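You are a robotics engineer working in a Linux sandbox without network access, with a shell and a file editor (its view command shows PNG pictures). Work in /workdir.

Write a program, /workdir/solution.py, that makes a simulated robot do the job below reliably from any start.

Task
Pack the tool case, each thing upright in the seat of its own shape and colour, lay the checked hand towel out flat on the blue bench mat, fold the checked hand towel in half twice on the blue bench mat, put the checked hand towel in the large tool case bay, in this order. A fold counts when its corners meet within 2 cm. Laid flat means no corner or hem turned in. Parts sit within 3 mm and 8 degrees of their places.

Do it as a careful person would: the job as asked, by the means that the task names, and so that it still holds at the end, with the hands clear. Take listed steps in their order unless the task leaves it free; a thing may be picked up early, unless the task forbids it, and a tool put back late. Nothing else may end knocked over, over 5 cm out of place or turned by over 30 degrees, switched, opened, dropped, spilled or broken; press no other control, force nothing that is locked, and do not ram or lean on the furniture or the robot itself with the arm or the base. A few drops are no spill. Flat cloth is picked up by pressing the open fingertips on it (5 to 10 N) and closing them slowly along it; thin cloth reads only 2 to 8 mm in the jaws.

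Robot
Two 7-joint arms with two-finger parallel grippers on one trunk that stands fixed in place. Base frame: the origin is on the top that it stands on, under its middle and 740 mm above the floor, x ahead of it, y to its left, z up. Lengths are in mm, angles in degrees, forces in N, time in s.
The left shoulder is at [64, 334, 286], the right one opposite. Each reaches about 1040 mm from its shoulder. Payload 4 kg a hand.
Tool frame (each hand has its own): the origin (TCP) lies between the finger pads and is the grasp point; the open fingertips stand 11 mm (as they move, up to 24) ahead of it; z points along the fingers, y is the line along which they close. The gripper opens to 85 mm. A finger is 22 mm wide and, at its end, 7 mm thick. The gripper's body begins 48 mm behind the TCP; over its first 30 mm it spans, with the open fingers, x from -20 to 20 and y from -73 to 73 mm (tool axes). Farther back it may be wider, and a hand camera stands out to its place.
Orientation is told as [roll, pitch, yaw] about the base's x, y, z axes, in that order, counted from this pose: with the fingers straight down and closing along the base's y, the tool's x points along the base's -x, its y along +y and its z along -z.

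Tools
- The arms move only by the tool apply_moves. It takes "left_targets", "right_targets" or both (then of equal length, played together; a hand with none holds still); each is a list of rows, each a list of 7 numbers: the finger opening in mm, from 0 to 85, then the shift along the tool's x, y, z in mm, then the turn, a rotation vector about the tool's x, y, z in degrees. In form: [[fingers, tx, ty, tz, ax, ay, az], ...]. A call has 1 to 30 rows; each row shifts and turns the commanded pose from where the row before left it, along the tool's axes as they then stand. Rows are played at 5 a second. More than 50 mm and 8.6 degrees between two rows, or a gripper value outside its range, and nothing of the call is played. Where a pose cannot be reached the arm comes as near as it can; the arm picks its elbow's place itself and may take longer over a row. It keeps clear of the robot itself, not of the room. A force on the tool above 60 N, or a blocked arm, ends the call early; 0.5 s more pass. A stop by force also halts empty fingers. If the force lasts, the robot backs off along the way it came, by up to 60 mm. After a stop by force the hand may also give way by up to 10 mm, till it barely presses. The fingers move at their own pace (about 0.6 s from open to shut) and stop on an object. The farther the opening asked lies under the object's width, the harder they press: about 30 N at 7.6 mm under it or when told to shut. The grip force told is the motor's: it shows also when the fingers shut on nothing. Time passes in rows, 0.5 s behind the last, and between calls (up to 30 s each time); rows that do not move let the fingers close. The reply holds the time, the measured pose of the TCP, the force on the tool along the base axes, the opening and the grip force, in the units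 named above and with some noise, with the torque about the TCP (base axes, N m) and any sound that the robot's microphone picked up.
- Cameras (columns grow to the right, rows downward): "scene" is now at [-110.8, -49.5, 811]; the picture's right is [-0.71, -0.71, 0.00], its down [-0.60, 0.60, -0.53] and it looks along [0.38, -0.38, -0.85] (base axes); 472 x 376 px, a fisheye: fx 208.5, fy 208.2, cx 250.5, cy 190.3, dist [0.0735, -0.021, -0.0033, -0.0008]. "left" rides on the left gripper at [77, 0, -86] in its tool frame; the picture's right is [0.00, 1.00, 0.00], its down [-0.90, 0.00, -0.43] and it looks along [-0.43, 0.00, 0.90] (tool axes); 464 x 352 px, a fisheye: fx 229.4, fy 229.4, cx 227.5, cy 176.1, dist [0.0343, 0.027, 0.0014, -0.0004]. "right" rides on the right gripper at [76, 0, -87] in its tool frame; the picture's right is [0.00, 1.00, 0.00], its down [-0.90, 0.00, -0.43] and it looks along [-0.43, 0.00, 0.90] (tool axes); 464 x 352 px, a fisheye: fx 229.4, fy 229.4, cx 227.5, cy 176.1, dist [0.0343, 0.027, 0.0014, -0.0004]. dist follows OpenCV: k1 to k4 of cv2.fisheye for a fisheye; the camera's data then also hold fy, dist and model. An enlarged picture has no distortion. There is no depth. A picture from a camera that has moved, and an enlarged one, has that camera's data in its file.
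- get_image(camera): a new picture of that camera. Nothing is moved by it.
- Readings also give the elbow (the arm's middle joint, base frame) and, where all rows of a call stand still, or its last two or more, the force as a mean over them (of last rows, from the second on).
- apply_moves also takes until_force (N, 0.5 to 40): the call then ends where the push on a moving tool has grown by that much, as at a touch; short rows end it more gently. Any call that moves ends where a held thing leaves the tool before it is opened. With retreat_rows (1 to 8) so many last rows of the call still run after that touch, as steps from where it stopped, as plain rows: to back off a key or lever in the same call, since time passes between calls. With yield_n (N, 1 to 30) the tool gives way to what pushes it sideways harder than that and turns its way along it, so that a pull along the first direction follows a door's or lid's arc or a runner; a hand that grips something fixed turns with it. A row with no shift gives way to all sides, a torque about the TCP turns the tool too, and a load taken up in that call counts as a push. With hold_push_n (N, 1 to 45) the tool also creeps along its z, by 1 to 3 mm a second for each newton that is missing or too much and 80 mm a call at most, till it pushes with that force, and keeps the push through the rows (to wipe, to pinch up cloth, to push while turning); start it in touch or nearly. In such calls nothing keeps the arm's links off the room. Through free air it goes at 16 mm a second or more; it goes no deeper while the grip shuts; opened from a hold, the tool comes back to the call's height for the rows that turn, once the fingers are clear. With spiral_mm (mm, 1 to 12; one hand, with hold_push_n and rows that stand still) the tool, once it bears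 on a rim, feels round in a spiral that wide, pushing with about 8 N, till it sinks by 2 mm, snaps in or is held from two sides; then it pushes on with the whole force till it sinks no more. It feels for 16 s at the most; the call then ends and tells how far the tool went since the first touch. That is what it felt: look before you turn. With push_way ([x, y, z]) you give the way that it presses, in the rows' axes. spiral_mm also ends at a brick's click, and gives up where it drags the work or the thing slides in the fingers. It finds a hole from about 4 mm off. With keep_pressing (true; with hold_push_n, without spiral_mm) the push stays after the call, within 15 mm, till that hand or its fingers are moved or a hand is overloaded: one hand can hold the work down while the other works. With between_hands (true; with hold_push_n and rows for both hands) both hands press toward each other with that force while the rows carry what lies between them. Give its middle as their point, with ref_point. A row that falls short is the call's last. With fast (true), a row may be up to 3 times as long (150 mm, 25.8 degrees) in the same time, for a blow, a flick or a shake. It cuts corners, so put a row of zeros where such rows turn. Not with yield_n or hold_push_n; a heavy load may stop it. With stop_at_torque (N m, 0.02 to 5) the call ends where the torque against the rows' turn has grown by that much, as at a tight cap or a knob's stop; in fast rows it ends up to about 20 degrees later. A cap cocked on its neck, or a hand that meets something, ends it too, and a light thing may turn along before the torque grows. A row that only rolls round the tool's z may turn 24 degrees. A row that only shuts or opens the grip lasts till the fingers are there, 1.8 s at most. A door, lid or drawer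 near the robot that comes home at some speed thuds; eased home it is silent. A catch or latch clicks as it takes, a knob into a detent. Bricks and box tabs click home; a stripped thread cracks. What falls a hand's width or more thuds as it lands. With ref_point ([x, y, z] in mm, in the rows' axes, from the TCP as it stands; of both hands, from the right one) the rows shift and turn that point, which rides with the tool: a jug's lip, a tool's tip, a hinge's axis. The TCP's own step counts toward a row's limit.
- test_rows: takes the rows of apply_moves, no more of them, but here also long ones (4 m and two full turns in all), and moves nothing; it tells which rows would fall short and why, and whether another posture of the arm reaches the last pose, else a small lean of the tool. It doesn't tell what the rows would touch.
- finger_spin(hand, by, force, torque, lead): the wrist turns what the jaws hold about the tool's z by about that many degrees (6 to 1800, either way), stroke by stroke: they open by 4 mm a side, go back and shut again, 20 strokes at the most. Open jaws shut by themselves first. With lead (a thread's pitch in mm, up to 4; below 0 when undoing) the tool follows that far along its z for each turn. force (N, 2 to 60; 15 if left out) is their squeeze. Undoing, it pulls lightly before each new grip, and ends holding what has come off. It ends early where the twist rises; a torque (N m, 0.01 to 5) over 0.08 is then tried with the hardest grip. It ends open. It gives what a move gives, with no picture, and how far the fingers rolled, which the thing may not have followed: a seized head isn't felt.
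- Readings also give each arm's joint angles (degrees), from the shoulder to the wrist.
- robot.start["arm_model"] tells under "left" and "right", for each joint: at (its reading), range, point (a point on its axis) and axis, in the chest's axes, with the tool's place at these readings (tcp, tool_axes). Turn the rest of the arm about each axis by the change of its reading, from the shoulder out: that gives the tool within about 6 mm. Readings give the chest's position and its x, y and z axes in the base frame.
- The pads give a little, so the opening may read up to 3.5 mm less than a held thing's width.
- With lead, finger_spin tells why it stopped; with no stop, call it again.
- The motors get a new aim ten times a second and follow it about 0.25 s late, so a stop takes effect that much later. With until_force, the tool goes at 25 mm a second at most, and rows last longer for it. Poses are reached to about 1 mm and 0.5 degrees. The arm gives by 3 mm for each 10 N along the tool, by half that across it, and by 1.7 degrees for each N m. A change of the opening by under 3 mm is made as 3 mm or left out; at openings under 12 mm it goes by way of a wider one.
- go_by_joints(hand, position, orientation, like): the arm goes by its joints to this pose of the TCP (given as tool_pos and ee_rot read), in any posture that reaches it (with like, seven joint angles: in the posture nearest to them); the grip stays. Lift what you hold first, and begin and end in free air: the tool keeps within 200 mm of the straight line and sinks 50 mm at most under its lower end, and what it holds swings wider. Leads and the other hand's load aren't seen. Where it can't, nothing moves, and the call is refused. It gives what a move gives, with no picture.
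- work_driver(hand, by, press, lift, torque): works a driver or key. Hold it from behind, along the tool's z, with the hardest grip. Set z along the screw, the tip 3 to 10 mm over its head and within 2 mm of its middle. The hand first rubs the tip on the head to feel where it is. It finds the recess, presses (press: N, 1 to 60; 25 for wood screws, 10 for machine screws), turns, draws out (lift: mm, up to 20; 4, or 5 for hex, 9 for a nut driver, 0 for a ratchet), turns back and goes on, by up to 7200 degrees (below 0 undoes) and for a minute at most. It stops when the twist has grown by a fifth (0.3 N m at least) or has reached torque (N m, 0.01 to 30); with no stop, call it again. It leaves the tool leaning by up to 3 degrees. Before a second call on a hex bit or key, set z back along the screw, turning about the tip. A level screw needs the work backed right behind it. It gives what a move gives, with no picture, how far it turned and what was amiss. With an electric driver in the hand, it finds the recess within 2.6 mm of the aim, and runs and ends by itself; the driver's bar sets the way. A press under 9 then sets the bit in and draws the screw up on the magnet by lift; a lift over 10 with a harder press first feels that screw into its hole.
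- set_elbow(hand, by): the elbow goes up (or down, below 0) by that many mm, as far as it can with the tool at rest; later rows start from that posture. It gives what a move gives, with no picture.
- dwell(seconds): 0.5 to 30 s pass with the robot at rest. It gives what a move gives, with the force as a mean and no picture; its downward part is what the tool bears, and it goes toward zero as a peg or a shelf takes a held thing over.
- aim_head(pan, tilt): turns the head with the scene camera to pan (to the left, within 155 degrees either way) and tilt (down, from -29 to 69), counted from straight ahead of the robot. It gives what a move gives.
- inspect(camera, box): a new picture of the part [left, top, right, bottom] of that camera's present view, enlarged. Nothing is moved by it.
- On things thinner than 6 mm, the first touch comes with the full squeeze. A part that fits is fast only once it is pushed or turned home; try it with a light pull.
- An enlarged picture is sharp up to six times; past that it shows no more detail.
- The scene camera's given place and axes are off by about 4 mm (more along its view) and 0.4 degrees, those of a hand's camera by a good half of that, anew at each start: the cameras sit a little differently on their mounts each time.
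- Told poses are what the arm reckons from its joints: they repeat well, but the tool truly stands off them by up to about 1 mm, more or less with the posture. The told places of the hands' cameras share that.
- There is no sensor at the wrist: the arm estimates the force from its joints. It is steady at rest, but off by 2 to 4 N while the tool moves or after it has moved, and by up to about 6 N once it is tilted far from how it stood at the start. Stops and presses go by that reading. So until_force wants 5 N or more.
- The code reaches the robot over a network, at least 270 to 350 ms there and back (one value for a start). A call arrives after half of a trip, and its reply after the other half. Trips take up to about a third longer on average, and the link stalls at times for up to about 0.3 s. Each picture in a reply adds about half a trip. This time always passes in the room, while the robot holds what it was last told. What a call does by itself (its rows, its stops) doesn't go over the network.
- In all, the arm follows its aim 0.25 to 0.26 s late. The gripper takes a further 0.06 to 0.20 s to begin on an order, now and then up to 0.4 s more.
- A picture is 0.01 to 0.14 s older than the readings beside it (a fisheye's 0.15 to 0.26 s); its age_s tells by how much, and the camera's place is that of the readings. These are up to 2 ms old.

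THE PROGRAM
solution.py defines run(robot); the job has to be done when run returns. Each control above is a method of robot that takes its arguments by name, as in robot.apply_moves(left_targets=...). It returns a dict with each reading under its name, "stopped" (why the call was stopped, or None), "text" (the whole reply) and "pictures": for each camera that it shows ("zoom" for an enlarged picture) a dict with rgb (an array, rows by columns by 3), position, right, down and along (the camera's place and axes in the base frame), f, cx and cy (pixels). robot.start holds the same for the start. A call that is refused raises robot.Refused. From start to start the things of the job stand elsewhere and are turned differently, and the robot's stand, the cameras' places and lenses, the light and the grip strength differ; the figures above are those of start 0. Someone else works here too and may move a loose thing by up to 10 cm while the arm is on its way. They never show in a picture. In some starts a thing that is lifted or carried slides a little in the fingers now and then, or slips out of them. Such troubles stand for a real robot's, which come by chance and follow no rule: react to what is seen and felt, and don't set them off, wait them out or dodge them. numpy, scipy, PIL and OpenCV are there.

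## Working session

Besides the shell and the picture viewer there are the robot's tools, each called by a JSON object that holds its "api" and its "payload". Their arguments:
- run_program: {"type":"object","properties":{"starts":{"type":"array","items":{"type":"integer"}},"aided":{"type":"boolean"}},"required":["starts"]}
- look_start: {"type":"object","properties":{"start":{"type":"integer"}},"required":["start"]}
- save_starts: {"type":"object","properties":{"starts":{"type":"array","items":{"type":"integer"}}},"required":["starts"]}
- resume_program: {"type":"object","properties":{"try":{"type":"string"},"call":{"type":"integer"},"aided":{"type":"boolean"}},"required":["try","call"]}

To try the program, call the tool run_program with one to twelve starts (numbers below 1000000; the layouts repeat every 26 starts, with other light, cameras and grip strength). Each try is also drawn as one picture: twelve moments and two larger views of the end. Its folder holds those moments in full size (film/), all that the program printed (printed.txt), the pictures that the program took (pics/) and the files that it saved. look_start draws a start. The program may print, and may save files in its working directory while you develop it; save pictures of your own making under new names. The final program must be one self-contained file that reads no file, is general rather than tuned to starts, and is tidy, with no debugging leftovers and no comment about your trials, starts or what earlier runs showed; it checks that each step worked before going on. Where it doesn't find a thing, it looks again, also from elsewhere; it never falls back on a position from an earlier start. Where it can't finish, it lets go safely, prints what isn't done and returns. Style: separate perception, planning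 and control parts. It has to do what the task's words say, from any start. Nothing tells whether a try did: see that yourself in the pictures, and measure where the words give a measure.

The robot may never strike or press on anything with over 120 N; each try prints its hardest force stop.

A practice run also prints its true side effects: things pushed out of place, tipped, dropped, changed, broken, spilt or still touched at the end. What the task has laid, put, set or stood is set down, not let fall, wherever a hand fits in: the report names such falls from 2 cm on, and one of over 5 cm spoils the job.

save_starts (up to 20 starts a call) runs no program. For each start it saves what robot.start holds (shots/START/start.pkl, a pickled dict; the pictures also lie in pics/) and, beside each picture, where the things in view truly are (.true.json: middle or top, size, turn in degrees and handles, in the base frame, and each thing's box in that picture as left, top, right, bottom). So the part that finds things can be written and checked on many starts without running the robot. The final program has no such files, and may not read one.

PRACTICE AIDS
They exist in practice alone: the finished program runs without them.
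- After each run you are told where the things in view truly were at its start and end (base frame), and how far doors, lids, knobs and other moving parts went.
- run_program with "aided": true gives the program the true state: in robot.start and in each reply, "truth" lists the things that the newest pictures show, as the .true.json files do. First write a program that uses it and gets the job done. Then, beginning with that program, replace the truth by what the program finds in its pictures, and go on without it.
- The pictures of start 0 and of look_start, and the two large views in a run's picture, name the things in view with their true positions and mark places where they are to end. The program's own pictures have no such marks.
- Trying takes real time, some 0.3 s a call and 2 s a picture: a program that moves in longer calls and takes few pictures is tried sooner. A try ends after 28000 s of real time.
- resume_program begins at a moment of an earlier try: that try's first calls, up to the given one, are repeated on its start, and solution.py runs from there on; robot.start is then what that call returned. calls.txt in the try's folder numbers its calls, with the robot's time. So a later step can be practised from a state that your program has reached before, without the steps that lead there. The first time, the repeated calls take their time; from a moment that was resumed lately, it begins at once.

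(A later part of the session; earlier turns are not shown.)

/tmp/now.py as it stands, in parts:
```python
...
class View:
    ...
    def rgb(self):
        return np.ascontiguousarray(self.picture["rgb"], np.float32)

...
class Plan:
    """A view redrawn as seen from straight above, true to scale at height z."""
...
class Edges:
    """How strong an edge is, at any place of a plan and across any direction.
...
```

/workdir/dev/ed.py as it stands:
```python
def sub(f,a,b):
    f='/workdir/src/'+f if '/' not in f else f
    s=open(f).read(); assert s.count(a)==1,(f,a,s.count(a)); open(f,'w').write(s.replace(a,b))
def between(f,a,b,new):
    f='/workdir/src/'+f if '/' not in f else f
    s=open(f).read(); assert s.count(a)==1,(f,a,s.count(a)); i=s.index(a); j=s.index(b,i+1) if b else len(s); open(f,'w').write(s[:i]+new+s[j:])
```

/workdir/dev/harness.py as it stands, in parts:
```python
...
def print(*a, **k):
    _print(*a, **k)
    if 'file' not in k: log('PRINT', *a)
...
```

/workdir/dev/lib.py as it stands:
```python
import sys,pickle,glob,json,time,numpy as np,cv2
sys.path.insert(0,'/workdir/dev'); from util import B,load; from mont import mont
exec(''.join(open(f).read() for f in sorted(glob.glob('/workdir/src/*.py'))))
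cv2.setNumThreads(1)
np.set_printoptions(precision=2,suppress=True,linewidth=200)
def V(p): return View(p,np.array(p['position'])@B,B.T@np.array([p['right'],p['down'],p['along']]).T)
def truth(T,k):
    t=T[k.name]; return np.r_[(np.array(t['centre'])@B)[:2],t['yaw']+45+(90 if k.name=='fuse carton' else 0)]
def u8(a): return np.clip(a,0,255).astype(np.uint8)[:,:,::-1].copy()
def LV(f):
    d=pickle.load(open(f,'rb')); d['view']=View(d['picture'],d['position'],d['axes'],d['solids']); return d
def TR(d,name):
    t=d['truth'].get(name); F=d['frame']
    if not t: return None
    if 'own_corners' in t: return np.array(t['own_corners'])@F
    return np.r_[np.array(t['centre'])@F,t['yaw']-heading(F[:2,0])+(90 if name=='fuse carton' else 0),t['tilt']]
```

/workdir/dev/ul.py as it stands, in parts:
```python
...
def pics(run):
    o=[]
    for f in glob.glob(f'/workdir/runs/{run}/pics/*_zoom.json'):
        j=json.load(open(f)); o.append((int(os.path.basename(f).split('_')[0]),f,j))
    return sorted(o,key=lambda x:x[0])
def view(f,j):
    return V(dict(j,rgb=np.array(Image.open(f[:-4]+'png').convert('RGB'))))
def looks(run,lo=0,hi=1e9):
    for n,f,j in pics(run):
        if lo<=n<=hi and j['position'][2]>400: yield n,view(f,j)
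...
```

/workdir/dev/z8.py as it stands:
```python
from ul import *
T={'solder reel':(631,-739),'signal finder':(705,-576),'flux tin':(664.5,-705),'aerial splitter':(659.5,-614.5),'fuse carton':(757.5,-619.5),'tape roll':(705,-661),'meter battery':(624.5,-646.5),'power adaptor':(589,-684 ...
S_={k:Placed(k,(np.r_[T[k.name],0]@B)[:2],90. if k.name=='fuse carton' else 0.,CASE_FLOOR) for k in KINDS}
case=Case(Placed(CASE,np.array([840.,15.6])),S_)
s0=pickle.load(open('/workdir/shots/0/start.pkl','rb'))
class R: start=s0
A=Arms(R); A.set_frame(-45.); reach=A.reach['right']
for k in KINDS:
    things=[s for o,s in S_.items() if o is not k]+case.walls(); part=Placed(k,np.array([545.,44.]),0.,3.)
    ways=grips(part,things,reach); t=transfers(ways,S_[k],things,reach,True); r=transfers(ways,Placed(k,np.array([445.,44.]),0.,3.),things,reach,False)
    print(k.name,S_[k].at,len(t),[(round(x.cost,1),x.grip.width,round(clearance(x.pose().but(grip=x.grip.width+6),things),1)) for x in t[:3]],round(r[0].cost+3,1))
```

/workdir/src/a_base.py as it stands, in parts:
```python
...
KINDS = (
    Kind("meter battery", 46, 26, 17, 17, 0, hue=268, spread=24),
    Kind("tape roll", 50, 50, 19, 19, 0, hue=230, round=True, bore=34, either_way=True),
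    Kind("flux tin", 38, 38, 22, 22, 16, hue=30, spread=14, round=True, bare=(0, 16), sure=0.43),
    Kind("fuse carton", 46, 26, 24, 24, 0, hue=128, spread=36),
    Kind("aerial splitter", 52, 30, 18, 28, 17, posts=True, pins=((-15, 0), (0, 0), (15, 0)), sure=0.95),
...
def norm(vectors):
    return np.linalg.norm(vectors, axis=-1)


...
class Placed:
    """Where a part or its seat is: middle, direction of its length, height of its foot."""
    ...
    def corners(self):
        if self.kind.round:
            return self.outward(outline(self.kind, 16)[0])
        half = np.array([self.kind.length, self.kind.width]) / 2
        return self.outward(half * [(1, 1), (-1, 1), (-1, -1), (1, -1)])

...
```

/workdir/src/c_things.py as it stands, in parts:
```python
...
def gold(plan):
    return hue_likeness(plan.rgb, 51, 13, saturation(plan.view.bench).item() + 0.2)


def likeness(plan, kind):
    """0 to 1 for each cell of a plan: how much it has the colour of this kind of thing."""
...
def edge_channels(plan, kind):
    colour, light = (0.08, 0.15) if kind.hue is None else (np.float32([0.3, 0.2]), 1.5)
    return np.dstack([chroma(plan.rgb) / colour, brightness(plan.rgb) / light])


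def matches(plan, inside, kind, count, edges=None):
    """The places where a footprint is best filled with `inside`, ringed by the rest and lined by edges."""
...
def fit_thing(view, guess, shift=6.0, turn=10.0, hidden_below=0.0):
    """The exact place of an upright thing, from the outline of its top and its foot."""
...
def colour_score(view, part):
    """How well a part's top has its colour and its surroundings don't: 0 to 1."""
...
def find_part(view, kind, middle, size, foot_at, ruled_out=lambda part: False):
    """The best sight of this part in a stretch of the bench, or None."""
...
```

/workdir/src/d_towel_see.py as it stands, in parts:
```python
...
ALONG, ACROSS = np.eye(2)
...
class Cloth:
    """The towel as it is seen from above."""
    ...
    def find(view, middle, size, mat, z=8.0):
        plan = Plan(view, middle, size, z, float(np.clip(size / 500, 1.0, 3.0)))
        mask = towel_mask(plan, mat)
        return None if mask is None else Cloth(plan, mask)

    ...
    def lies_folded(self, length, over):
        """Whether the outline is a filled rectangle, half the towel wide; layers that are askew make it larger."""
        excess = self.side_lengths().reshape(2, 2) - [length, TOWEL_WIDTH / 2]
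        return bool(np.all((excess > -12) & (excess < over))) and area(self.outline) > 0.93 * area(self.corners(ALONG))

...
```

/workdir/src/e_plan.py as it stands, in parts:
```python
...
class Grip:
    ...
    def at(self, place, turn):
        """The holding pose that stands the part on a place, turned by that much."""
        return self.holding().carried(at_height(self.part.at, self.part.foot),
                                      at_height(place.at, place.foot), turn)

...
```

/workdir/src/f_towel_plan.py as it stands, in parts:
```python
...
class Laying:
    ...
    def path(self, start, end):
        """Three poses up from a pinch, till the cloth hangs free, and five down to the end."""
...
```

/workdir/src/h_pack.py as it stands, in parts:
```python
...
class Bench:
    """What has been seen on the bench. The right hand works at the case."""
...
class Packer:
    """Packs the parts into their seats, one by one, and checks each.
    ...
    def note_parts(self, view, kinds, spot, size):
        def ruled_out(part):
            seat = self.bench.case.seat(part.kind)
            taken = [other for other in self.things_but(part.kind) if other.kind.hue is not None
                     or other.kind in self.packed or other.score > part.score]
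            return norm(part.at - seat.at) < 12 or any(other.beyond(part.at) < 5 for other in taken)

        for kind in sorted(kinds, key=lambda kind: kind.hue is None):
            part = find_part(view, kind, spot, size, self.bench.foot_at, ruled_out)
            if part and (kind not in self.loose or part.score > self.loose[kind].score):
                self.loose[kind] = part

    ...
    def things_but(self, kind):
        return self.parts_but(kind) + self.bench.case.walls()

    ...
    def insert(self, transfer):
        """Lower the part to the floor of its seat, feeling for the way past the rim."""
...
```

View /workdir/view/a.png

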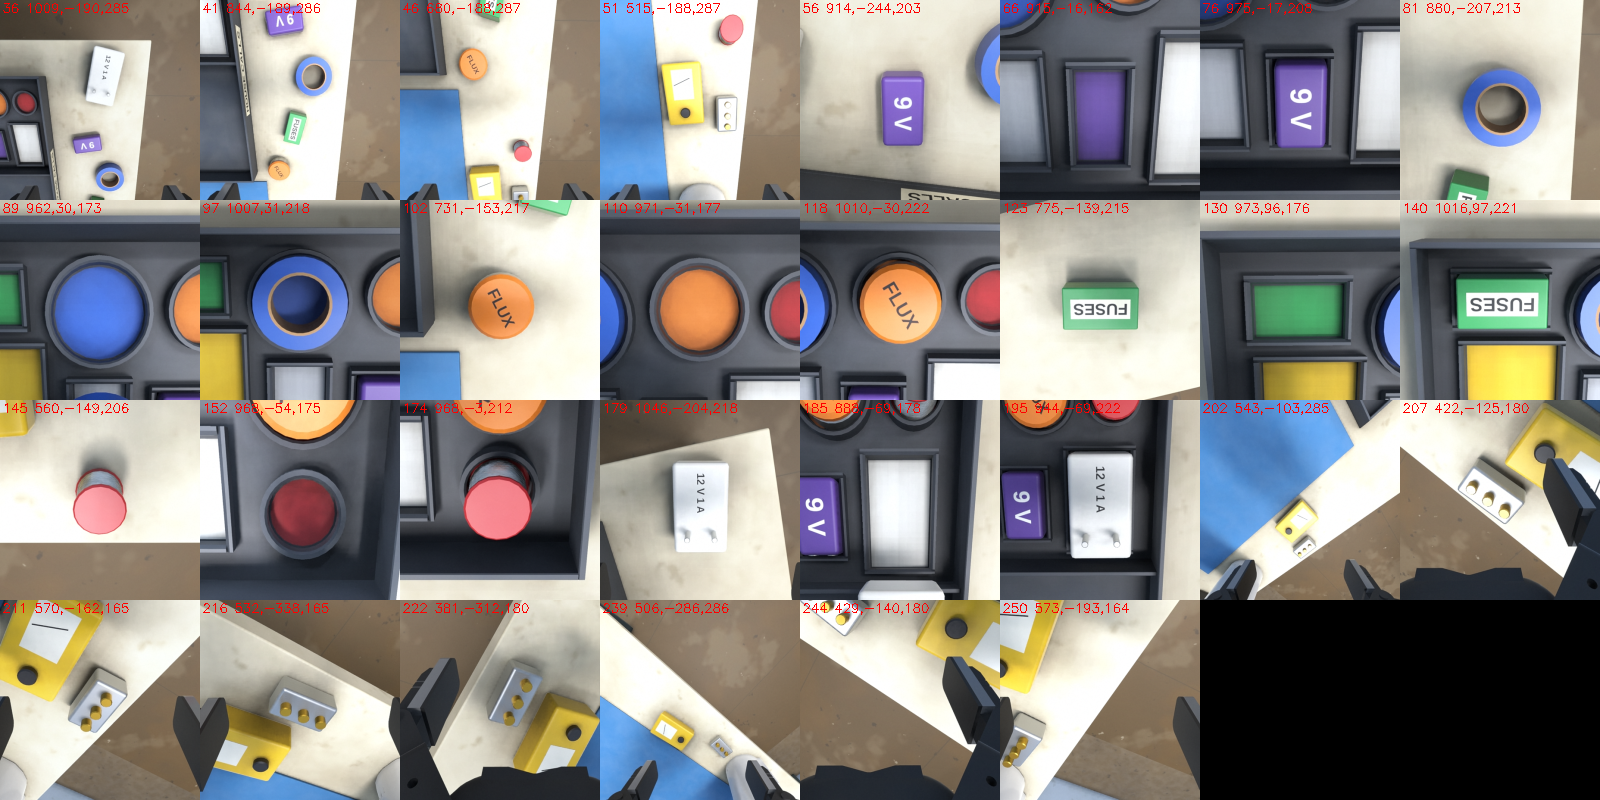

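```bash
cd /workdir/dev && cat > z10.py <<'E'
exec(open('/workdir/dev/z8.py').read().split("for k in KINDS:")[0])
A.reach['right']=reach
b=Bench(A); b.mat=mat; b.case=case
pk=Packer(b)
for n,f,j in pics(sys.argv[1]):
    if int(sys.argv[2])<=n<=int(sys.argv[3]):
        v=view(f,j); pk.note_parts(v,list(KINDS),v.position[:2]+(77,0),340)
        print(n,v.position.round(),[(k.name[-6:],p.at.round().astype(int).tolist(),round(p.yaw),round(p.score,2)) for k,p in pk.loose.items() if k.hue is None or 'finder' in k.name])
E
python3 z10.py 124_start316 36 51; sed -n 1,255p ../src/c_things.py
```

```text
36 [1009. -190.  285.] [('daptor', [1003, -195], 168, np.float32(0.76))]
41 [ 844. -189.  286.] [('daptor', [1003, -195], 168, np.float32(0.76))]
46 [ 680. -188.  287.] [('daptor', [1003, -195], 168, np.float32(0.76))]
51 [ 515. -188.  287.] [('daptor', [1003, -195], 168, np.float32(0.76)), ('finder', [484, -165], 4, np.float32(0.75))]


# =============================================================================
# Perception: mat, case, seats and parts
# =============================================================================

def gold(plan):
    return hue_likeness(plan.rgb, 51, 13, saturation(plan.view.bench).item() + 0.2)


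def likeness(plan, kind):
    """0 to 1 for each cell of a plan: how much it has the colour of this kind of thing."""
    rgb, bench = plan.blur(plan.rgb, max(0.7, plan.step * 0.6)), plan.view.bench
    light = brightness(rgb) - brightness(bench)
    if kind is CASE:
        return ramp(light, -0.45, -0.7) * ramp(np.abs(chroma(rgb)[..., 0] + 0.08), 0.4, 0.28)
    if kind.hue is None:
        cooler = chroma(bench)[..., 0] - chroma(rgb)[..., 0]
        pale = ramp(cooler, 0.015, 0.06) * ramp(saturation(rgb), 0.32, 0.24) * ramp(light, -0.85, -0.55)
        return np.maximum(pale, gold(plan)) if kind.posts else pale
    if 10 < kind.hue < 60:  # bench and floor are warm, too
        least_saturation = saturation(bench).item() + 0.24 - 0.11 * ramp(rgb.max(-1), 225, 250)
        like = hue_likeness(rgb, kind.hue, kind.spread, least_saturation)
        return like * ramp(light, -0.5, -0.3) if kind.hue < 35 else like
    glare = ramp(light, -0.6, -0.3)
    return hue_likeness(rgb, kind.hue, kind.spread, 0.32 - 0.17 * glare * (kind.hue < 300))


def edge_channels(plan, kind):
    colour, light = (0.08, 0.15) if kind.hue is None else (np.float32([0.3, 0.2]), 1.5)
    return np.dstack([chroma(plan.rgb) / colour, brightness(plan.rgb) / light])


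def matches(plan, inside, kind, count, edges=None):
    """The places where a footprint is best filled with `inside`, ringed by the rest and lined by edges."""
    ring_width = max(6.0, 0.08 * kind.width)
    reach = int((np.hypot(kind.length, kind.width) / 2 + ring_width) / plan.step) + 1
    cells = plan.step * np.stack(np.meshgrid(*[np.arange(-reach, reach + 1)] * 2), -1)
    inside = np.where(plan.seen, inside, 0.3).astype(np.float32)
    ways = edges.ways() if edges else ()

    def swept(image, kernel):
        return cv2.filter2D(image, -1, kernel.astype(np.float32), borderType=cv2.BORDER_CONSTANT)

    best, best_yaw = np.full(inside.shape, -np.inf), np.zeros(inside.shape)
    for yaw in [0.0] if kind.round else np.arange(0.0, 180.0, 10.0 if kind in KINDS else 5.0):
        beyond = Placed(kind, np.zeros(2), yaw).beyond(cells)
        core, ring = beyond < 0, (beyond > 1) & (beyond < 1 + ring_width)
        score = swept(inside, core / core.sum() - ring / ring.sum())
        if edges:
            line = np.abs(beyond) < plan.step / 2
            double = unit(2 * heading(np.dstack(np.gradient(beyond)[::-1]))) * (line / line.sum())[..., None]
            score = score / 2 + swept(ways[0], double[..., 0]) + swept(ways[1], double[..., 1])
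        best_yaw[score > best] = yaw
        best = np.maximum(best, score)
    found = []
    for _ in range(count):
        cell = np.unravel_index(np.argmax(best), best.shape)
        if best[cell] < 0.25:
            break
        found.append(Placed(kind, plan.grid[cell], best_yaw[cell], score=float(best[cell])))
        best[norm(plan.grid - plan.grid[cell]) < kind.width] = -np.inf
    return found


def fit_outline(coarse, fine, guess, edge_points, shift, turn):
    """Move a guess until the edges that it should show lie on a plan's edges."""
    points, normals = outline(guess.kind)
    pose = np.r_[guess.at, guess.yaw]
    turn = 0 if guess.kind.round else turn
    for edges, reach in ((coarse, 1.0), (fine, 0.2)):

        def score(poses):
            ways = turned(normals, poses[:, 2:])
            ring = poses[:, None, :2] + turned(points, poses[:, 2:])
            return np.mean([edges.across(shown, ways).mean(-1) for shown in edge_points(ring, ways)], 0)

        pose, value = best_pose(score, pose, shift * reach, turn * reach)
    return replace(guess, at=pose[:2], yaw=pose[2], score=value)


def fit_thing(view, guess, shift=6.0, turn=10.0, hidden_below=0.0):
    """The exact place of an upright thing, from the outline of its top and its foot."""
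    kind = guess.kind
    top, low = guess.foot + kind.body, max(guess.foot + kind.coloured_from, hidden_below)
    step = max(0.5, kind.length / 300)
    plan = Plan(view, guess.at, np.hypot(kind.length, kind.width) + 2 * shift + 50, top, step)

    def edge_points(ring, ways):
        facing = np.sum((view.position[:2] - ring) * ways, -1) > 0
        if kind.hue is None:
            return ring, plan.where(ring, np.where(facing, max(guess.foot, hidden_below), top))
        return (plan.where(ring, np.where(facing, low, top)),)

    channels, sigma = edge_channels(plan, kind), 1.4 * step
    coarse, fine = Edges(plan, channels, max(sigma, shift / 4)), Edges(plan, channels, sigma)
    return fit_outline(coarse, fine, guess, edge_points, shift, turn)


def colour_score(view, part):
    """How well a part's top has its colour and its surroundings don't: 0 to 1."""
    kind = part.kind
    plan = Plan(view, part.at, kind.length + 50, part.foot + kind.body, 1.5)
    like, beyond = likeness(plan, kind), part.beyond(plan.grid)
    glaring = np.median(plan.rgb[beyond < 0].min(-1)) > 238  # then gold looks white
    if kind.hue is not None:
        like = plan.bridged(like, 0.75 * kind.width)
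    elif kind.posts != (0.03 < gold(plan)[beyond < 0].mean() < 0.35) and not (kind.posts and glaring):
        return 0.0
    around = like[(beyond > 3) & (beyond < 12)].mean()
    return max(0.0, like[beyond < -1].mean() - (0.3 if kind.hue is None else 0.8) * around)


def find_part(view, kind, middle, size, foot_at, ruled_out=lambda part: False):
    """The best sight of this part in a stretch of the bench, or None."""
    plan = Plan(view, middle, size, foot_at(middle) + kind.body, 2.0)
    inside, edges = likeness(plan, kind), None
    if kind.hue is None:
        edges = Edges(plan, edge_channels(plan, kind), 2.0)
    else:
        inside = plan.bridged(inside, 0.75 * kind.width)
    best = None
    for rough in matches(plan, inside, kind, 4, edges):
        rough.foot = foot_at(rough.at)
        if not view.shows(at_height(rough.outward(outline(kind, 16)[0]), plan.z)).all():
            continue
        if colour_score(view, rough) < 0.2:
            continue
        part = fit_thing(view, rough, shift=8.0, turn=12.0)
        part.score = np.sqrt(part.score * colour_score(view, part))
        sure = part.score > (0.6 if kind.hue is None else 0.48)
        if sure and not ruled_out(part) and (best is None or part.score > best.score):
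            best = part
    return best


def sits_in(view, seat, within):
    """Whether a seat's part is seen to stand in it."""
    seen = fit_thing(view, seat, 8.0, 10.0, RIM_TOP)
    return seen.score >= 0.3 and norm(seen.at - seat.at) <= within and abs(seen.yaw - seat.yaw) <= 6


def find_large(view, kind, middle, size):
    """The mat or the case, roughly, from a wide picture."""
    plan = Plan(view, middle, size, kind.height * 0.7, 6.0)
    inside = likeness(plan, kind)
    if kind is CASE:
        bodies = plan.blobs(plan.closed((inside > 0.3) & plan.seen, 18), kind.length * kind.width / 3)
        inside = sum((plan.filled(body) for body in bodies), np.zeros_like(inside))
    found = matches(plan, inside, kind, 1)
    return found[0] if found and found[0].score > 0.45 else None


def fit_seat(view, guess, shift=4.0, turn=4.0):
    """The exact place of an empty seat, from its coloured patch; the rim hides a little of it."""
    plan = Plan(view, guess.at, guess.kind.length * 1.2 + 2 * shift + 20, CASE_FLOOR, 0.5)

    def edge_points(ring, ways):
        patch, rim = ring + 0.4 * ways, plan.where(ring + RIM_PLAY * ways, RIM_TOP)
        hidden = np.sum((rim - patch) * ways, -1, keepdims=True) < 0
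        return (np.where(hidden, rim, patch),)

    shade, beyond = np.log(plan.rgb + 12), guess.beyond(plan.grid)
    floor = np.median(shade[(beyond > 3) & (beyond < 10)], 0)
    contrast = np.median(shade[beyond < -4], 0) - floor
    way = contrast - (0 if guess.kind.hue is None else 0.8 * contrast.mean())
    patch = (shade - floor) @ way / max(contrast @ way, 0.1)
    coarse, fine = Edges(plan, 3 * ramp(patch, 0.3, 0.9), max(1.0, shift / 3)), Edges(plan, 2 * patch, 0.7)
    return replace(fit_outline(coarse, fine, guess, edge_points, shift, turn), foot=CASE_FLOOR)


def shows_seat(view, seat):
    return view.shows(at_height(seat.outward(outline(seat.kind, 24)[0]), CASE_FLOOR)).all()


def find_seats(view, body):
    """The empty seats that this view shows inside the case's body, by their colours and sizes."""
    plan = Plan(view, body.at, CASE.length + 90, CASE_FLOOR, 2.0)
    light, free = brightness(plan.rgb), body.beyond(plan.grid) < 5
    if not np.any(free & plan.seen):
        return {}
    lifted = light - np.median(light[free & plan.seen])
    pale = ramp(lifted, 0.35, 0.6) * ramp(saturation(plan.rgb), 0.35, 0.25)
    seats = {}
    for kind in sorted(KINDS, key=lambda kind: (kind.hue is None, -kind.length)):
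        colour = pale if kind.hue is None else hue_likeness(plan.rgb, kind.hue, max(16, kind.spread), 0.3)
        for rough in matches(plan, free * colour, kind, 1):
            if rough.score > 0.6 and shows_seat(view, rough):
                seats[kind] = fit_seat(view, rough, 4.0, 8.0)
                free &= seats[kind].beyond(plan.grid) > 2
    return seats


def mount_error(sights):
    """How the camera sits off its told place, and the seats' middles, from several views of them.

    sights is a list of (view, seats). The error is a shift and a turn in the camera's axes.
    """
    kinds = [kind for kind in KINDS if any(kind in seats for _, seats in sights)]

    def middles(error):
        found = {kind: [] for kind in kinds}
        for view, seats in sights:
            moved = view.corrected(error)
            for kind, seat in seats.items():
                ray = moved.axes @ view.axes.T @ (at_height(seat.at, CASE_FLOOR) - view.position)
                found[kind].append((moved.position + ray * (CASE_FLOOR - moved.position[2]) / ray[2])[:2])
        return {kind: np.array(points) for kind, points in found.items()}

    def misfit(error):
        scatter = [(points - points.mean(0)).ravel() / 0.4 for points in middles(error).values()]
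        return np.concatenate(scatter + [error[:3] / 2.5, error[3:] / 0.25])

    error = least_squares(misfit, np.zeros(6), loss="soft_l1", f_scale=1.5).x
    return error, {kind: np.median(points, 0) for kind, points in middles(error).items()}


class Case:
    """The tool case and its seats; its own first axis runs from the large bay to the seats."""

    def __init__(self, body, seats):
        toward_seats = body.inward(np.mean([seat.at for seat in seats.values()], 0))[0]
        self.body = replace(body, yaw=wrap(body.yaw + (180 if toward_seats < 0 else 0)))
        self.layout = {kind: (self.body.inward(seat.at), 90 * round((seat.yaw - body.yaw) / 90))
                       for kind, seat in seats.items()}

    def seat(self, kind):
        at, yaw = self.layout[kind]
        return Placed(kind, self.body.outward(at), self.body.yaw + yaw, CASE_FLOOR)

    def follow(self, seen):
        """Take the case to be where these seats, or the parts in them, are seen."""
        known, found = (np.array([place.at for place in places]) for places in
                        ([self.seat(place.kind) for place in seen], seen))
        a, b = known - known.mean(0), found - found.mean(0)
        turn = heading(np.array([np.sum(a * b) + 2000, np.sum(a[:, 0] * b[:, 1] - a[:, 1] * b[:, 0])]))
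        at = found.mean(0) + turned(self.body.at - known.mean(0), turn)
        self.body = replace(self.body, at=at, yaw=self.body.yaw + turn)

    def bay(self):
        kind = Kind("bay", BAY_LENGTH, CASE.width - 2 * CASE_WALL, 0, 0, 0)
        return Placed(kind, self.body.outward([CASE_WALL + (BAY_LENGTH - CASE.length) / 2, 0]), self.body.yaw)

    def floors(self):
        """The case's floor, and the seats' rims as one slab."""
        rims = Kind("rims", CASE.length - BAY_LENGTH - 2 * CASE_WALL, CASE.width, RIM_TOP, RIM_TOP, 0)
        return [replace(self.body, kind=replace(CASE, height=CASE_FLOOR), foot=0.0),
                Placed(rims, self.body.outward([(CASE.length - rims.length) / 2, 0]), self.body.yaw)]

    def walls(self):
        side = Kind("wall", CASE.length, CASE_WALL, CASE.height, CASE.height, 0)
        end = replace(side, length=CASE_WALL, width=CASE.width)
        x, y = (CASE.length - CASE_WALL) / 2, (CASE.width - CASE_WALL) / 2
        places = ((side, 0, y), (side, 0, -y), (end, x, 0), (end, -x, 0), (end, BAY_LENGTH + CASE_WALL - x, 0))
        return [Placed(kind, self.body.outward([x, y]), self.body.yaw) for kind, x, y in places]
```

```bash
cd /workdir/dev && sed -i 's/+(77,0)/-(77,0)/' z10.py && python3 z10.py 124_start316 36 51; grep -n "score" ../src/a_base.py ../src/b_see.py
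```

```text
36 [1009. -190.  285.] [('daptor', [1003, -195], 168, np.float32(0.76))]
41 [ 844. -189.  286.] [('daptor', [1003, -195], 168, np.float32(0.76))]
46 [ 680. -188.  287.] [('daptor', [1003, -195], 168, np.float32(0.76)), ('litter', [497, -163], 5, np.float32(0.64))]
51 [ 515. -188.  287.] [('daptor', [1003, -195], 168, np.float32(0.76)), ('litter', [497, -163], 5, np.float32(0.64)), ('finder', [484, -165], 4, np.float32(0.75))]
../src/a_base.py:40:    sure: float = 0.5    # from this score on, a fit of its attitude counts
../src/a_base.py:100:    score: float = 0.0
../src/b_see.py:183:def best_pose(score, start, shift, turn, rounds=4):
../src/b_see.py:184:    """Grid search, coarse to fine, for the (x, y, yaw) with the highest score."""
../src/b_see.py:190:        scores = score(poses)
../src/b_see.py:191:        best, steps = poses[np.argmax(scores)], steps / 2.5
../src/b_see.py:192:    return best, float(scores.max())
```

```bash
cd /workdir && python3 - <<'E'
import sys; sys.path.insert(0,'dev')
from ed import *
sub('c_things.py','''    around = like[(beyond > 3) & (beyond < 12)].mean()
    return max(0.0, like[beyond < -1].mean() - (0.3 if kind.hue is None else 0.8) * around)
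''','''    ring = (beyond > 3) & (beyond < 12)
    if kind.hue is None and gold(plan)[ring].mean() > 0.4:  # the pale dial of the yellow part
        return 0.0
    return max(0.0, like[beyond < -1].mean() - (0.3 if kind.hue is None else 0.8) * like[ring].mean())
''')
sub('h_pack.py','''            taken = [other for other in self.things_but(part.kind) if other.kind.hue is not None
                     or other.kind in self.packed or other.score > part.score]
''','''            taken = [other for other in self.things_but(part.kind) if other.kind.hue is not None
                     or other.kind in self.packed or (part.kind.hue is None and other.score > part.score)]
''')
sub('h_pack.py','''        for kind in sorted(kinds, key=lambda kind: kind.hue is None):
            part = find_part(''','''        for kind in sorted(kinds, key=lambda kind: kind.hue is None):
            if kind.hue is None and kind in self.loose and ruled_out(self.loose[kind]):
                del self.loose[kind]
            part = find_part(''')
E
sed -n 25,62p src/a_base.py; cd dev; python3 z10.py 124_start316 36 51; cat > z11.py <<'E'
exec(open('/workdir/dev/z8.py').read().split("for k in KINDS:")[0])
from multiprocessing import Pool
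def job(r):
    b=Bench(A); b.mat=mat; b.case=case; pk=Packer(b); c=0
    for n,f,j in pics(r):
        if n<80 and 275<j['position'][2]<295:
            v=view(f,j); pk.note_parts(v,list(KINDS),v.position[:2]-(77,0),340); c+=1
    return r,c,len(pk.loose),[(k.name[-6:],p.at.round().astype(int).tolist(),round(float(p.score),2)) for k,p in pk.loose.items() if k.hue is None]
rs=[os.path.basename(p) for p in sorted(glob.glob('/workdir/runs/12[34]_*'))]
for x in Pool(os.cpu_count()).map(job,rs): print(*x)
E
nproc; time python3 z11.py
```

```text
    """A part: its footprint, its heights and how it and its seat look."""
    name: str
    length: float
    width: float
    body: float          # height of the body that the fingers can hold
    height: float        # height with knob, posts or prongs
    coloured_from: float  # the part shows its own colour from this height up
    hue: float = None    # None for white and grey things
    spread: float = 13   # how far the hue strays with the light
    round: bool = False
    posts: bool = False  # gold posts on top
    pins: tuple = ()     # where posts or prongs stand
    bare: tuple = (0, 0)  # between these heights it shows bare metal
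    bore: float = 0.0
    either_way: bool = False  # top and bottom look alike
    sure: float = 0.5    # from this score on, a fit of its attitude counts


KINDS = (
    Kind("meter battery", 46, 26, 17, 17, 0, hue=268, spread=24),
    Kind("tape roll", 50, 50, 19, 19, 0, hue=230, round=True, bore=34, either_way=True),
    Kind("flux tin", 38, 38, 22, 22, 16, hue=30, spread=14, round=True, bare=(0, 16), sure=0.43),
    Kind("fuse carton", 46, 26, 24, 24, 0, hue=128, spread=36),
    Kind("aerial splitter", 52, 30, 18, 28, 17, posts=True, pins=((-15, 0), (0, 0), (15, 0)), sure=0.95),
    Kind("solder reel", 28, 28, 30, 30, 28, hue=359, spread=16, round=True, bare=(2.5, 27.5), either_way=True),
    Kind("signal finder", 82, 52, 28, 34, 0, hue=53, spread=15),
    Kind("power adaptor", 68, 40, 30, 46, 29, pins=((18, -9.5), (18, 9.5))),
)

MAT = Kind("bench mat", 456, 336, 3, 3, 0, hue=209)
CASE = Kind("tool case", 330, 250, 36, 36, 0)
CASE_FLOOR, CASE_WALL, BAY_LENGTH = 5.0, 5.0, 172.0
RIM_TOP, RIM_PLAY = 15.0, 1.5


def unit(angle):
    angle = np.radians(angle)
    return np.stack([np.cos(angle), np.sin(angle)], -1)
36 [1009. -190.  285.] [('daptor', [1003, -195], 168, np.float32(0.76))]
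41 [ 844. -189.  286.] [('daptor', [1003, -195], 168, np.float32(0.76))]
46 [ 680. -188.  287.] [('daptor', [1003, -195], 168, np.float32(0.76))]
51 [ 515. -188.  287.] [('daptor', [1003, -195], 168, np.float32(0.76)), ('finder', [484, -165], 4, np.float32(0.75))]
2
123_start301 4 8 [('daptor', [990, -163], 0.86), ('litter', [655, -219], 0.77)]
123_start302 4 8 [('daptor', [952, -166], 0.81), ('litter', [716, -198], 0.8)]
123_start303 4 8 [('daptor', [1003, -214], 0.82), ('litter', [690, -232], 0.79)]
123_start304 4 8 [('litter', [904, -154], 0.69), ('daptor', [995, -162], 0.81)]
123_start305 4 8 [('daptor', [1004, -202], 0.82), ('litter', [692, -211], 0.8)]
123_start306 4 8 [('daptor', [994, -183], 0.8), ('litter', [682, -167], 0.77)]
123_start307 4 8 [('daptor', [991, -210], 0.84), ('litter', [538, -177], 0.81)]
123_start308 4 8 [('litter', [924, -150], 0.75), ('daptor', [987, -179], 0.82)]
123_start309 4 8 [('daptor', [985, -179], 0.84), ('litter', [650, -215], 0.78)]
123_start310 4 8 [('daptor', [974, -177], 0.78), ('litter', [595, -196], 0.72)]
123_start311 4 8 [('daptor', [1008, -182], 0.82), ('litter', [411, -212], 0.76)]
123_start312 5 8 [('daptor', [998, -167], 0.85), ('litter', [711, -149], 0.8)]
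124_start313 4 8 [('daptor', [991, -167], 0.77), ('litter', [721, -165], 0.76)]
124_start314 4 8 [('daptor', [993, -187], 0.8), ('litter', [684, -206], 0.75)]
124_start315 4 8 [('daptor', [1000, -166], 0.83), ('litter', [701, -165], 0.77)]
124_start316 4 7 [('daptor', [1003, -195], 0.76)]
124_start317 4 8 [('daptor', [966, -178], 0.74), ('litter', [714, -216], 0.76)]
124_start318 4 8 [('daptor', [979, -185], 0.82), ('litter', [703, -211], 0.76)]
124_start319 4 8 [('daptor', [1004, -171], 0.83), ('litter', [715, -158], 0.79)]
124_start320 4 8 [('daptor', [979, -174], 0.82), ('litter', [710, -196], 0.79)]
124_start321 3 8 [('daptor', [998, -190], 0.8), ('litter', [719, -191], 0.77)]
124_start322 4 8 [('daptor', [963, -175], 0.79), ('litter', [699, -233], 0.75)]
124_start323 4 8 [('daptor', [980, -170], 0.78), ('litter', [718, -222], 0.71)]
124_start324 3 8 [('daptor', [1018, -196], 0.85), ('litter', [699, -224], 0.8)]
real	0m55.593s
user	1m36.573s
sys	0m4.125s
```

```bash
cd /workdir/dev && cat > z12.py <<'E'
exec(open('/workdir/dev/z8.py').read().split("for k in KINDS:")[0])
kind=[k for k in KINDS if k.posts][0]
ims=[]
for n,f,j in pics('124_start316'):
    if n in(46,51,202,207,211,216,222):
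        v=view(f,j); part=fit_thing(v,Placed(kind,np.array([455.,-228]),3.),8.,12.)
        plan = Plan(v, part.at, kind.length + 50, part.foot + kind.body, 1.5)
        like, beyond = likeness(plan, kind), part.beyond(plan.grid); ring=(beyond > 3) & (beyond < 12)
        print(n,part.at.round(),round(part.yaw),round(part.score,2),round(colour_score(v,part),2),'gold',gold(plan)[beyond<0].mean().round(3),gold(plan)[ring].mean().round(2),'like',like[beyond<-1].mean().round(2),like[ring].mean().round(2),np.median(plan.rgb[beyond < 0].min(-1)),v.bench, np.median(plan.rgb[beyond < 0],0))
        if n==51:
            p=Plan(v,(438,-188),340,18,2.0); print([(m.at,round(m.score,2)) for m in matches(p,likeness(p,kind),kind,6,Edges(p, edge_channels(p, kind), 2.0))])
        ims.append(np.vstack([cv2.resize(u8(x),(220,220)) for x in (plan.rgb,np.dstack([like*255]*3))]))
cv2.imwrite('/workdir/view/a.png',np.hstack(ims))
E
python3 z12.py
```

```text
46 [ 458. -228.] 4 0.28 0.82 gold 0.22 0.04 like 0.93 0.38 186.45312 [[[241. 236. 216.]]] [195.25 192.75 201.97]
51 [ 456. -227.] 3 0.61 0.69 gold 0.013 0.0 like 0.94 0.81 253.49902 [[[249. 234. 210.]]] [254.34 254.39 253.93]
[(array([ 500., -166.]), 0.86), (array([ 458., -168.]), 0.85), (array([ 468., -230.]), 0.51), (array([ 314., -228.]), 0.49), (array([ 562., -144.]), 0.44), (array([ 512., -216.]), 0.43)]
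202 [ 457. -234.] 1 0.46 0.73 gold 0.012 0.0 like 0.92 0.64 247.96094 [[[255.  234.6 193.8]]] [254.31 254.28 248.09]
207 [ 455. -230.] 2 0.66 0.79 gold 0.078 0.0 like 0.84 0.14 248.86719 [[[241. 238. 220.]]] [254.03 254.12 250.47]
211 [ 457. -234.] 0 0.51 0.76 gold 0.212 0.0 like 0.81 0.18 191.63477 [[[239. 236. 220.]]] [197.92 200.56 211.13]
216 [ 457. -229.] 3 0.62 0.89 gold 0.22 0.12 like 0.95 0.19 141.09766 [[[213. 209. 192.]]] [145.98 149.73 158.72]
222 [ 454. -229.] 2 0.55 0.9 gold 0.188 0.05 like 0.94 0.15 123.228516 [[[202. 198. 183.]]] [128.09 131.26 140.17]
```

View /workdir/view/a.png

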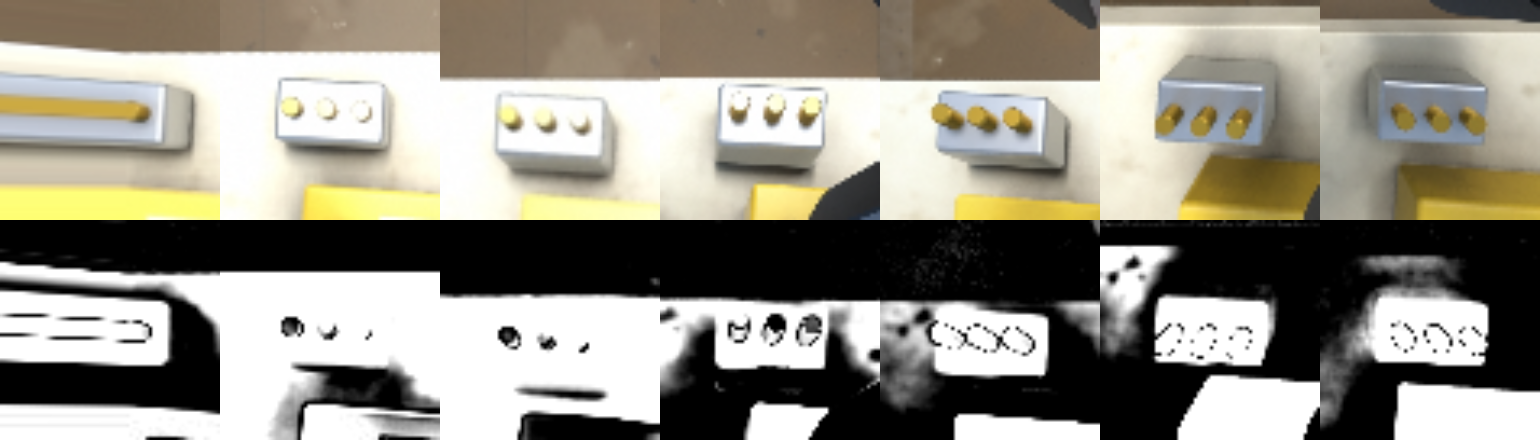

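```bash
cd /workdir && python3 - <<'E'
import sys; sys.path.insert(0,'dev')
from ed import *
sub('c_things.py','''        part = fit_thing(view, rough, shift=8.0, turn=12.0)
        part.score =''','''        shifts = (8.0, 14.0) if kind.posts else (8.0,)  # glare on bare metal misleads the rough match
        part = max((fit_thing(view, rough, shift, 12.0) for shift in shifts), key=lambda part: part.score)
        part.score =''')
E
cd dev; python3 z10.py 124_start316 36 51; python3 z11.py
```

```text
36 [1009. -190.  285.] [('daptor', [1003, -195], 168, np.float32(0.76))]
41 [ 844. -189.  286.] [('daptor', [1003, -195], 168, np.float32(0.76))]
46 [ 680. -188.  287.] [('daptor', [1003, -195], 168, np.float32(0.76))]
51 [ 515. -188.  287.] [('daptor', [1003, -195], 168, np.float32(0.76)), ('finder', [484, -165], 4, np.float32(0.75))]
123_start301 4 8 [('daptor', [990, -163], 0.86), ('litter', [655, -219], 0.77)]
123_start302 4 8 [('daptor', [952, -166], 0.81), ('litter', [716, -198], 0.8)]
123_start303 4 8 [('daptor', [1003, -214], 0.82), ('litter', [690, -232], 0.79)]
123_start304 4 8 [('litter', [904, -154], 0.69), ('daptor', [995, -162], 0.81)]
123_start305 4 8 [('daptor', [1004, -202], 0.82), ('litter', [692, -211], 0.8)]
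123_start306 4 8 [('daptor', [994, -183], 0.8), ('litter', [680, -167], 0.78)]
123_start307 4 8 [('daptor', [991, -210], 0.84), ('litter', [538, -177], 0.81)]
123_start308 4 8 [('litter', [924, -150], 0.75), ('daptor', [987, -179], 0.82)]
123_start309 4 8 [('daptor', [985, -179], 0.84), ('litter', [650, -215], 0.78)]
123_start310 4 8 [('daptor', [974, -177], 0.78), ('litter', [595, -196], 0.72)]
123_start311 4 8 [('daptor', [1008, -182], 0.82), ('litter', [411, -212], 0.76)]
123_start312 5 8 [('daptor', [998, -167], 0.85), ('litter', [711, -149], 0.8)]
124_start313 4 8 [('daptor', [991, -167], 0.77), ('litter', [721, -165], 0.76)]
124_start314 4 8 [('daptor', [993, -187], 0.8), ('litter', [684, -206], 0.75)]
124_start315 4 8 [('daptor', [1000, -166], 0.83), ('litter', [701, -165], 0.77)]
124_start316 4 7 [('daptor', [1003, -195], 0.76)]
124_start317 4 8 [('daptor', [966, -178], 0.74), ('litter', [714, -216], 0.76)]
124_start318 4 8 [('daptor', [979, -185], 0.82), ('litter', [703, -211], 0.76)]
124_start319 4 8 [('daptor', [1004, -171], 0.83), ('litter', [715, -158], 0.79)]
124_start320 4 8 [('daptor', [979, -174], 0.82), ('litter', [710, -196], 0.79)]
124_start321 3 8 [('daptor', [998, -190], 0.8), ('litter', [719, -191], 0.77)]
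124_start322 4 8 [('daptor', [963, -175], 0.79), ('litter', [699, -233], 0.75)]
124_start323 4 8 [('daptor', [980, -170], 0.78), ('litter', [718, -222], 0.71)]
124_start324 3 8 [('daptor', [1018, -196], 0.85), ('litter', [699, -224], 0.8)]
```

```bash
cd /workdir/dev && python3 - <<'E'
from ul import *
ims=[]
for run in ('124_start319','124_start324','124_start314','123_start308'):
    L=list(looks(run,230))
    print(run,[n for n,v in L])
E
```

```text
124_start319 [264, 284, 311, 335, 359, 372, 376, 381, 402, 426, 445, 464, 479, 487, 506, 526, 546, 572, 595, 618, 641, 663, 676, 680, 690, 711, 735, 753]
124_start324 [239, 259, 283, 305, 328, 351, 365, 388, 407, 430, 452, 474, 496, 514, 537, 541, 564, 587, 600, 604, 615, 636, 660, 679, 694, 717, 741, 745, 761, 782, 801, 824, 848, 867, 889, 912, 934, 947, 951, 956, 976, 1006, 1023, 1046, 1067, 1089, 1111, 1133, 1146, 1168, 1191, 1203, 1207, 1223, 1246, 1258, 1262, 1267, 1287, 1311, 1328]
124_start314 [258, 277, 303, 327, 350, 364, 387, 411, 423, 427, 439, 460, 484, 503]
123_start308 [263, 278, 299, 327, 347, 371, 392, 414, 437, 459, 483, 505, 528, 552, 566, 589, 595, 612, 617, 641, 655, 660, 666, 688, 725, 736, 755, 774, 797, 820, 842, 865, 888, 900, 904, 909, 929, 953, 972]
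```

```bash
cd /workdir/dev && cat > z12.py <<'E'
exec(open('/workdir/dev/z8.py').read().split("for k in KINDS:")[0])
kind=[k for k in KINDS if k.posts][0]
for n,f,j in pics('124_start316'):
    if n in(51,):
        v=view(f,j)
        p=Plan(v,(438,-188),340,18,2.0)
        for m in matches(p,likeness(p,kind),kind,6,Edges(p, edge_channels(p, kind), 2.0)):
            print(m.at,m.yaw,round(m.score,2),colour_score(v,m),[(q.at.round(),round(q.yaw),round(q.score,2),round(colour_score(v,q),2)) for q in (fit_thing(v,m,s,12.) for s in (8.,14.))])
E
python3 z12.py; python3 ul.py 124_start319 640 760 4 390
```

```text
[ 500. -166.] 0.0 0.86 0.0 [(array([ 498., -163.]), 4, 0.67, 0.0), (array([ 498., -163.]), 4, 0.67, 0.0)]
[ 458. -168.] 90.0 0.85 0.0 [(array([ 458., -167.]), 94, 0.68, 0.0), (array([ 458., -167.]), 94, 0.68, 0.0)]
[ 468. -230.] 90.0 0.51 0.7247602 [(array([ 464., -229.]), 88, 0.33, np.float32(0.69)), (array([ 467., -229.]), 93, 0.3, np.float32(0.68))]
[ 314. -228.] 90.0 0.49 0.0 [(array([ 314., -229.]), 91, 0.19, 0.0), (array([ 313., -229.]), 91, 0.19, 0.0)]
[ 562. -144.] 10.0 0.44 0.79495746 [(array([ 549., -145.]), 1, 0.44, np.float32(0.76)), (array([ 549., -145.]), 3, 0.43, np.float32(0.76))]
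[ 512. -216.] 0.0 0.43 0.75862837 [(array([ 508., -204.]), 7, 0.32, np.float32(0.59)), (array([ 508., -204.]), 6, 0.32, np.float32(0.6))]
641 0.90 [389, 261, 384, 233] [5, 2, 4, 10] [222, -62] -18
663 0.94 [389, 260, 384, 262] [5, 6, 4, 18] [223, 93] 147
676 0.98 [384, 273, 389, 268] [4, 5, 5, 3] [234, -71] -10
680 0.97 [382, 272, 387, 268] [3, 5, 4, 2] [237, -69] -8
690 0.98 [384, 272, 390, 268] [5, 6, 5, 2] [234, -71] -10
```

View /workdir/view/a.png

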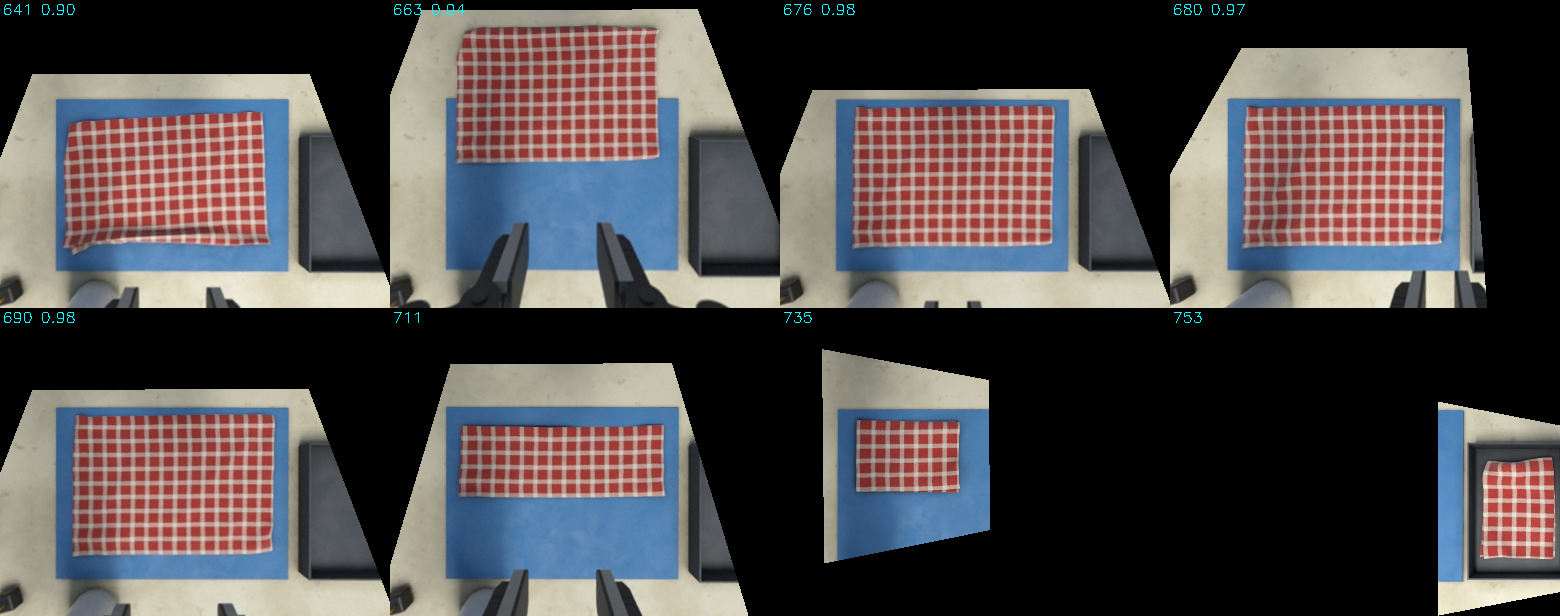

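```bash
cd /workdir && python3 - <<'E'
import sys; sys.path.insert(0,'dev')
from ed import *
sub('c_things.py','''        shifts = (8.0, 14.0) if kind.posts else (8.0,)  # glare on bare metal misleads the rough match
        part = max((fit_thing(view, rough, shift, 12.0) for shift in shifts), key=lambda part: part.score)
''','''        part = fit_thing(view, rough, shift=8.0, turn=12.0)
''')
E
cd dev; cat > z13.py <<'E'
from ul import *
from multiprocessing import Pool
def job(run):
    out=[];prev=None
    for n,v in looks(run,230):
        c=Cloth.find(v,(470,110),760,mat)
        if c is None: prev=None; continue
        try: q=c.corners(ALONG)
        except Exception: prev=None; continue
        sd=norm(np.roll(q,-1,0)-q).round().astype(int).tolist()
        if prev is not None and c.spread<.42:
            p=Plan(v,c.middle,(300,260),8,1.3); im=u8(p.rgb*p.seen[...,None])[::-1].copy()
            cv2.putText(im,f'{run[-3:]}@{n} {sd}',(2,12),0,.38,(255,255,0),1); cv2.putText(im,f'S{prev}',(2,196),0,.38,(255,255,0),1)
            bad=max(sd[1],sd[3])>147 or max(sd[0],sd[2])>205
            out.append((run,n,prev,sd,bad,im))
        prev=sd if .44<c.spread<.56 and c.lies_folded(393,12) else None
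    return out
rs=[os.path.basename(p) for p in sorted(glob.glob('/workdir/runs/12[34]_*')) if not p.endswith(('302','306','316'))]
R=sum(Pool(2).map(job,rs),[])
for r in R: print(r[:5])
ims=[r[5] for r in R if r[4]][:21]
while len(ims)%7: ims.append(ims[0]*0)
cv2.imwrite('/workdir/view/a.png',np.vstack([np.hstack(ims[i:i+7]) for i in range(0,len(ims),7)]))
E
time python3 z13.py
```

```text
('123_start301', 445, [395, 137, 395, 138], [202, 140, 199, 138], False)
('123_start303', 589, [396, 137, 393, 135], [200, 140, 199, 134], False)
('123_start304', 466, [393, 136, 393, 137], [196, 135, 200, 137], False)
('123_start305', 406, [396, 134, 392, 140], [200, 147, 203, 134], False)
('123_start305', 591, [396, 138, 395, 138], [201, 141, 201, 136], False)
('123_start305', 798, [399, 136, 397, 141], [199, 138, 201, 138], False)
('123_start307', 1396, [395, 140, 395, 136], [202, 139, 198, 137], False)
('123_start308', 725, [396, 137, 390, 133], [210, 139, 201, 129], True)
('123_start308', 953, [396, 135, 388, 136], [200, 135, 200, 136], False)
('123_start309', 436, [397, 136, 394, 139], [199, 138, 199, 137], False)
('123_start310', 518, [396, 136, 387, 137], [204, 138, 197, 135], False)
('123_start310', 651, [393, 137, 390, 137], [199, 139, 199, 137], False)
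('123_start311', 751, [395, 136, 389, 139], [199, 142, 202, 135], False)
('123_start312', 471, [395, 135, 393, 139], [200, 137, 199, 137], False)
('124_start313', 590, [394, 132, 390, 134], [202, 155, 199, 149], True)
('124_start313', 765, [393, 137, 390, 137], [199, 141, 199, 136], False)
('124_start313', 971, [394, 134, 392, 134], [198, 156, 197, 137], True)
('124_start313', 1134, [395, 137, 385, 132], [190, 160, 202, 127], True)
('124_start313', 1292, [389, 138, 388, 134], [187, 174, 218, 136], True)
('124_start313', 1420, [392, 133, 385, 137], [210, 138, 196, 134], True)
('124_start313', 1570, [392, 137, 388, 135], [197, 140, 198, 134], False)
('124_start314', 484, [390, 135, 394, 133], [200, 136, 199, 135], False)
('124_start315', 410, [397, 135, 393, 140], [199, 138, 199, 137], False)
('124_start317', 410, [390, 137, 386, 136], [192, 155, 197, 133], True)
('124_start317', 610, [392, 134, 387, 137], [198, 143, 198, 133], False)
('124_start318', 459, [395, 135, 393, 137], [206, 139, 199, 137], True)
('124_start318', 694, [391, 137, 394, 137], [198, 176, 200, 135], True)
('124_start318', 808, [392, 136, 392, 133], [197, 136, 199, 131], False)
('124_start319', 426, [395, 137, 392, 138], [201, 137, 201, 138], False)
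('124_start319', 735, [399, 134, 393, 138], [199, 137, 199, 136], False)
('124_start320', 495, [394, 137, 392, 137], [199, 139, 199, 135], False)
('124_start321', 393, [393, 136, 390, 138], [199, 137, 199, 137], False)
('124_start322', 419, [396, 134, 391, 139], [201, 139, 201, 136], False)
('124_start323', 467, [396, 134, 386, 136], [194, 135, 197, 135], False)
('124_start324', 660, [401, 136, 394, 137], [197, 143, 200, 135], False)
('124_start324', 1006, [403, 134, 391, 139], [209, 135, 204, 143], True)
('124_start324', 1311, [402, 137, 395, 136], [201, 151, 199, 134], True)
real	0m54.510s
user	1m17.943s
sys	0m10.517s
```

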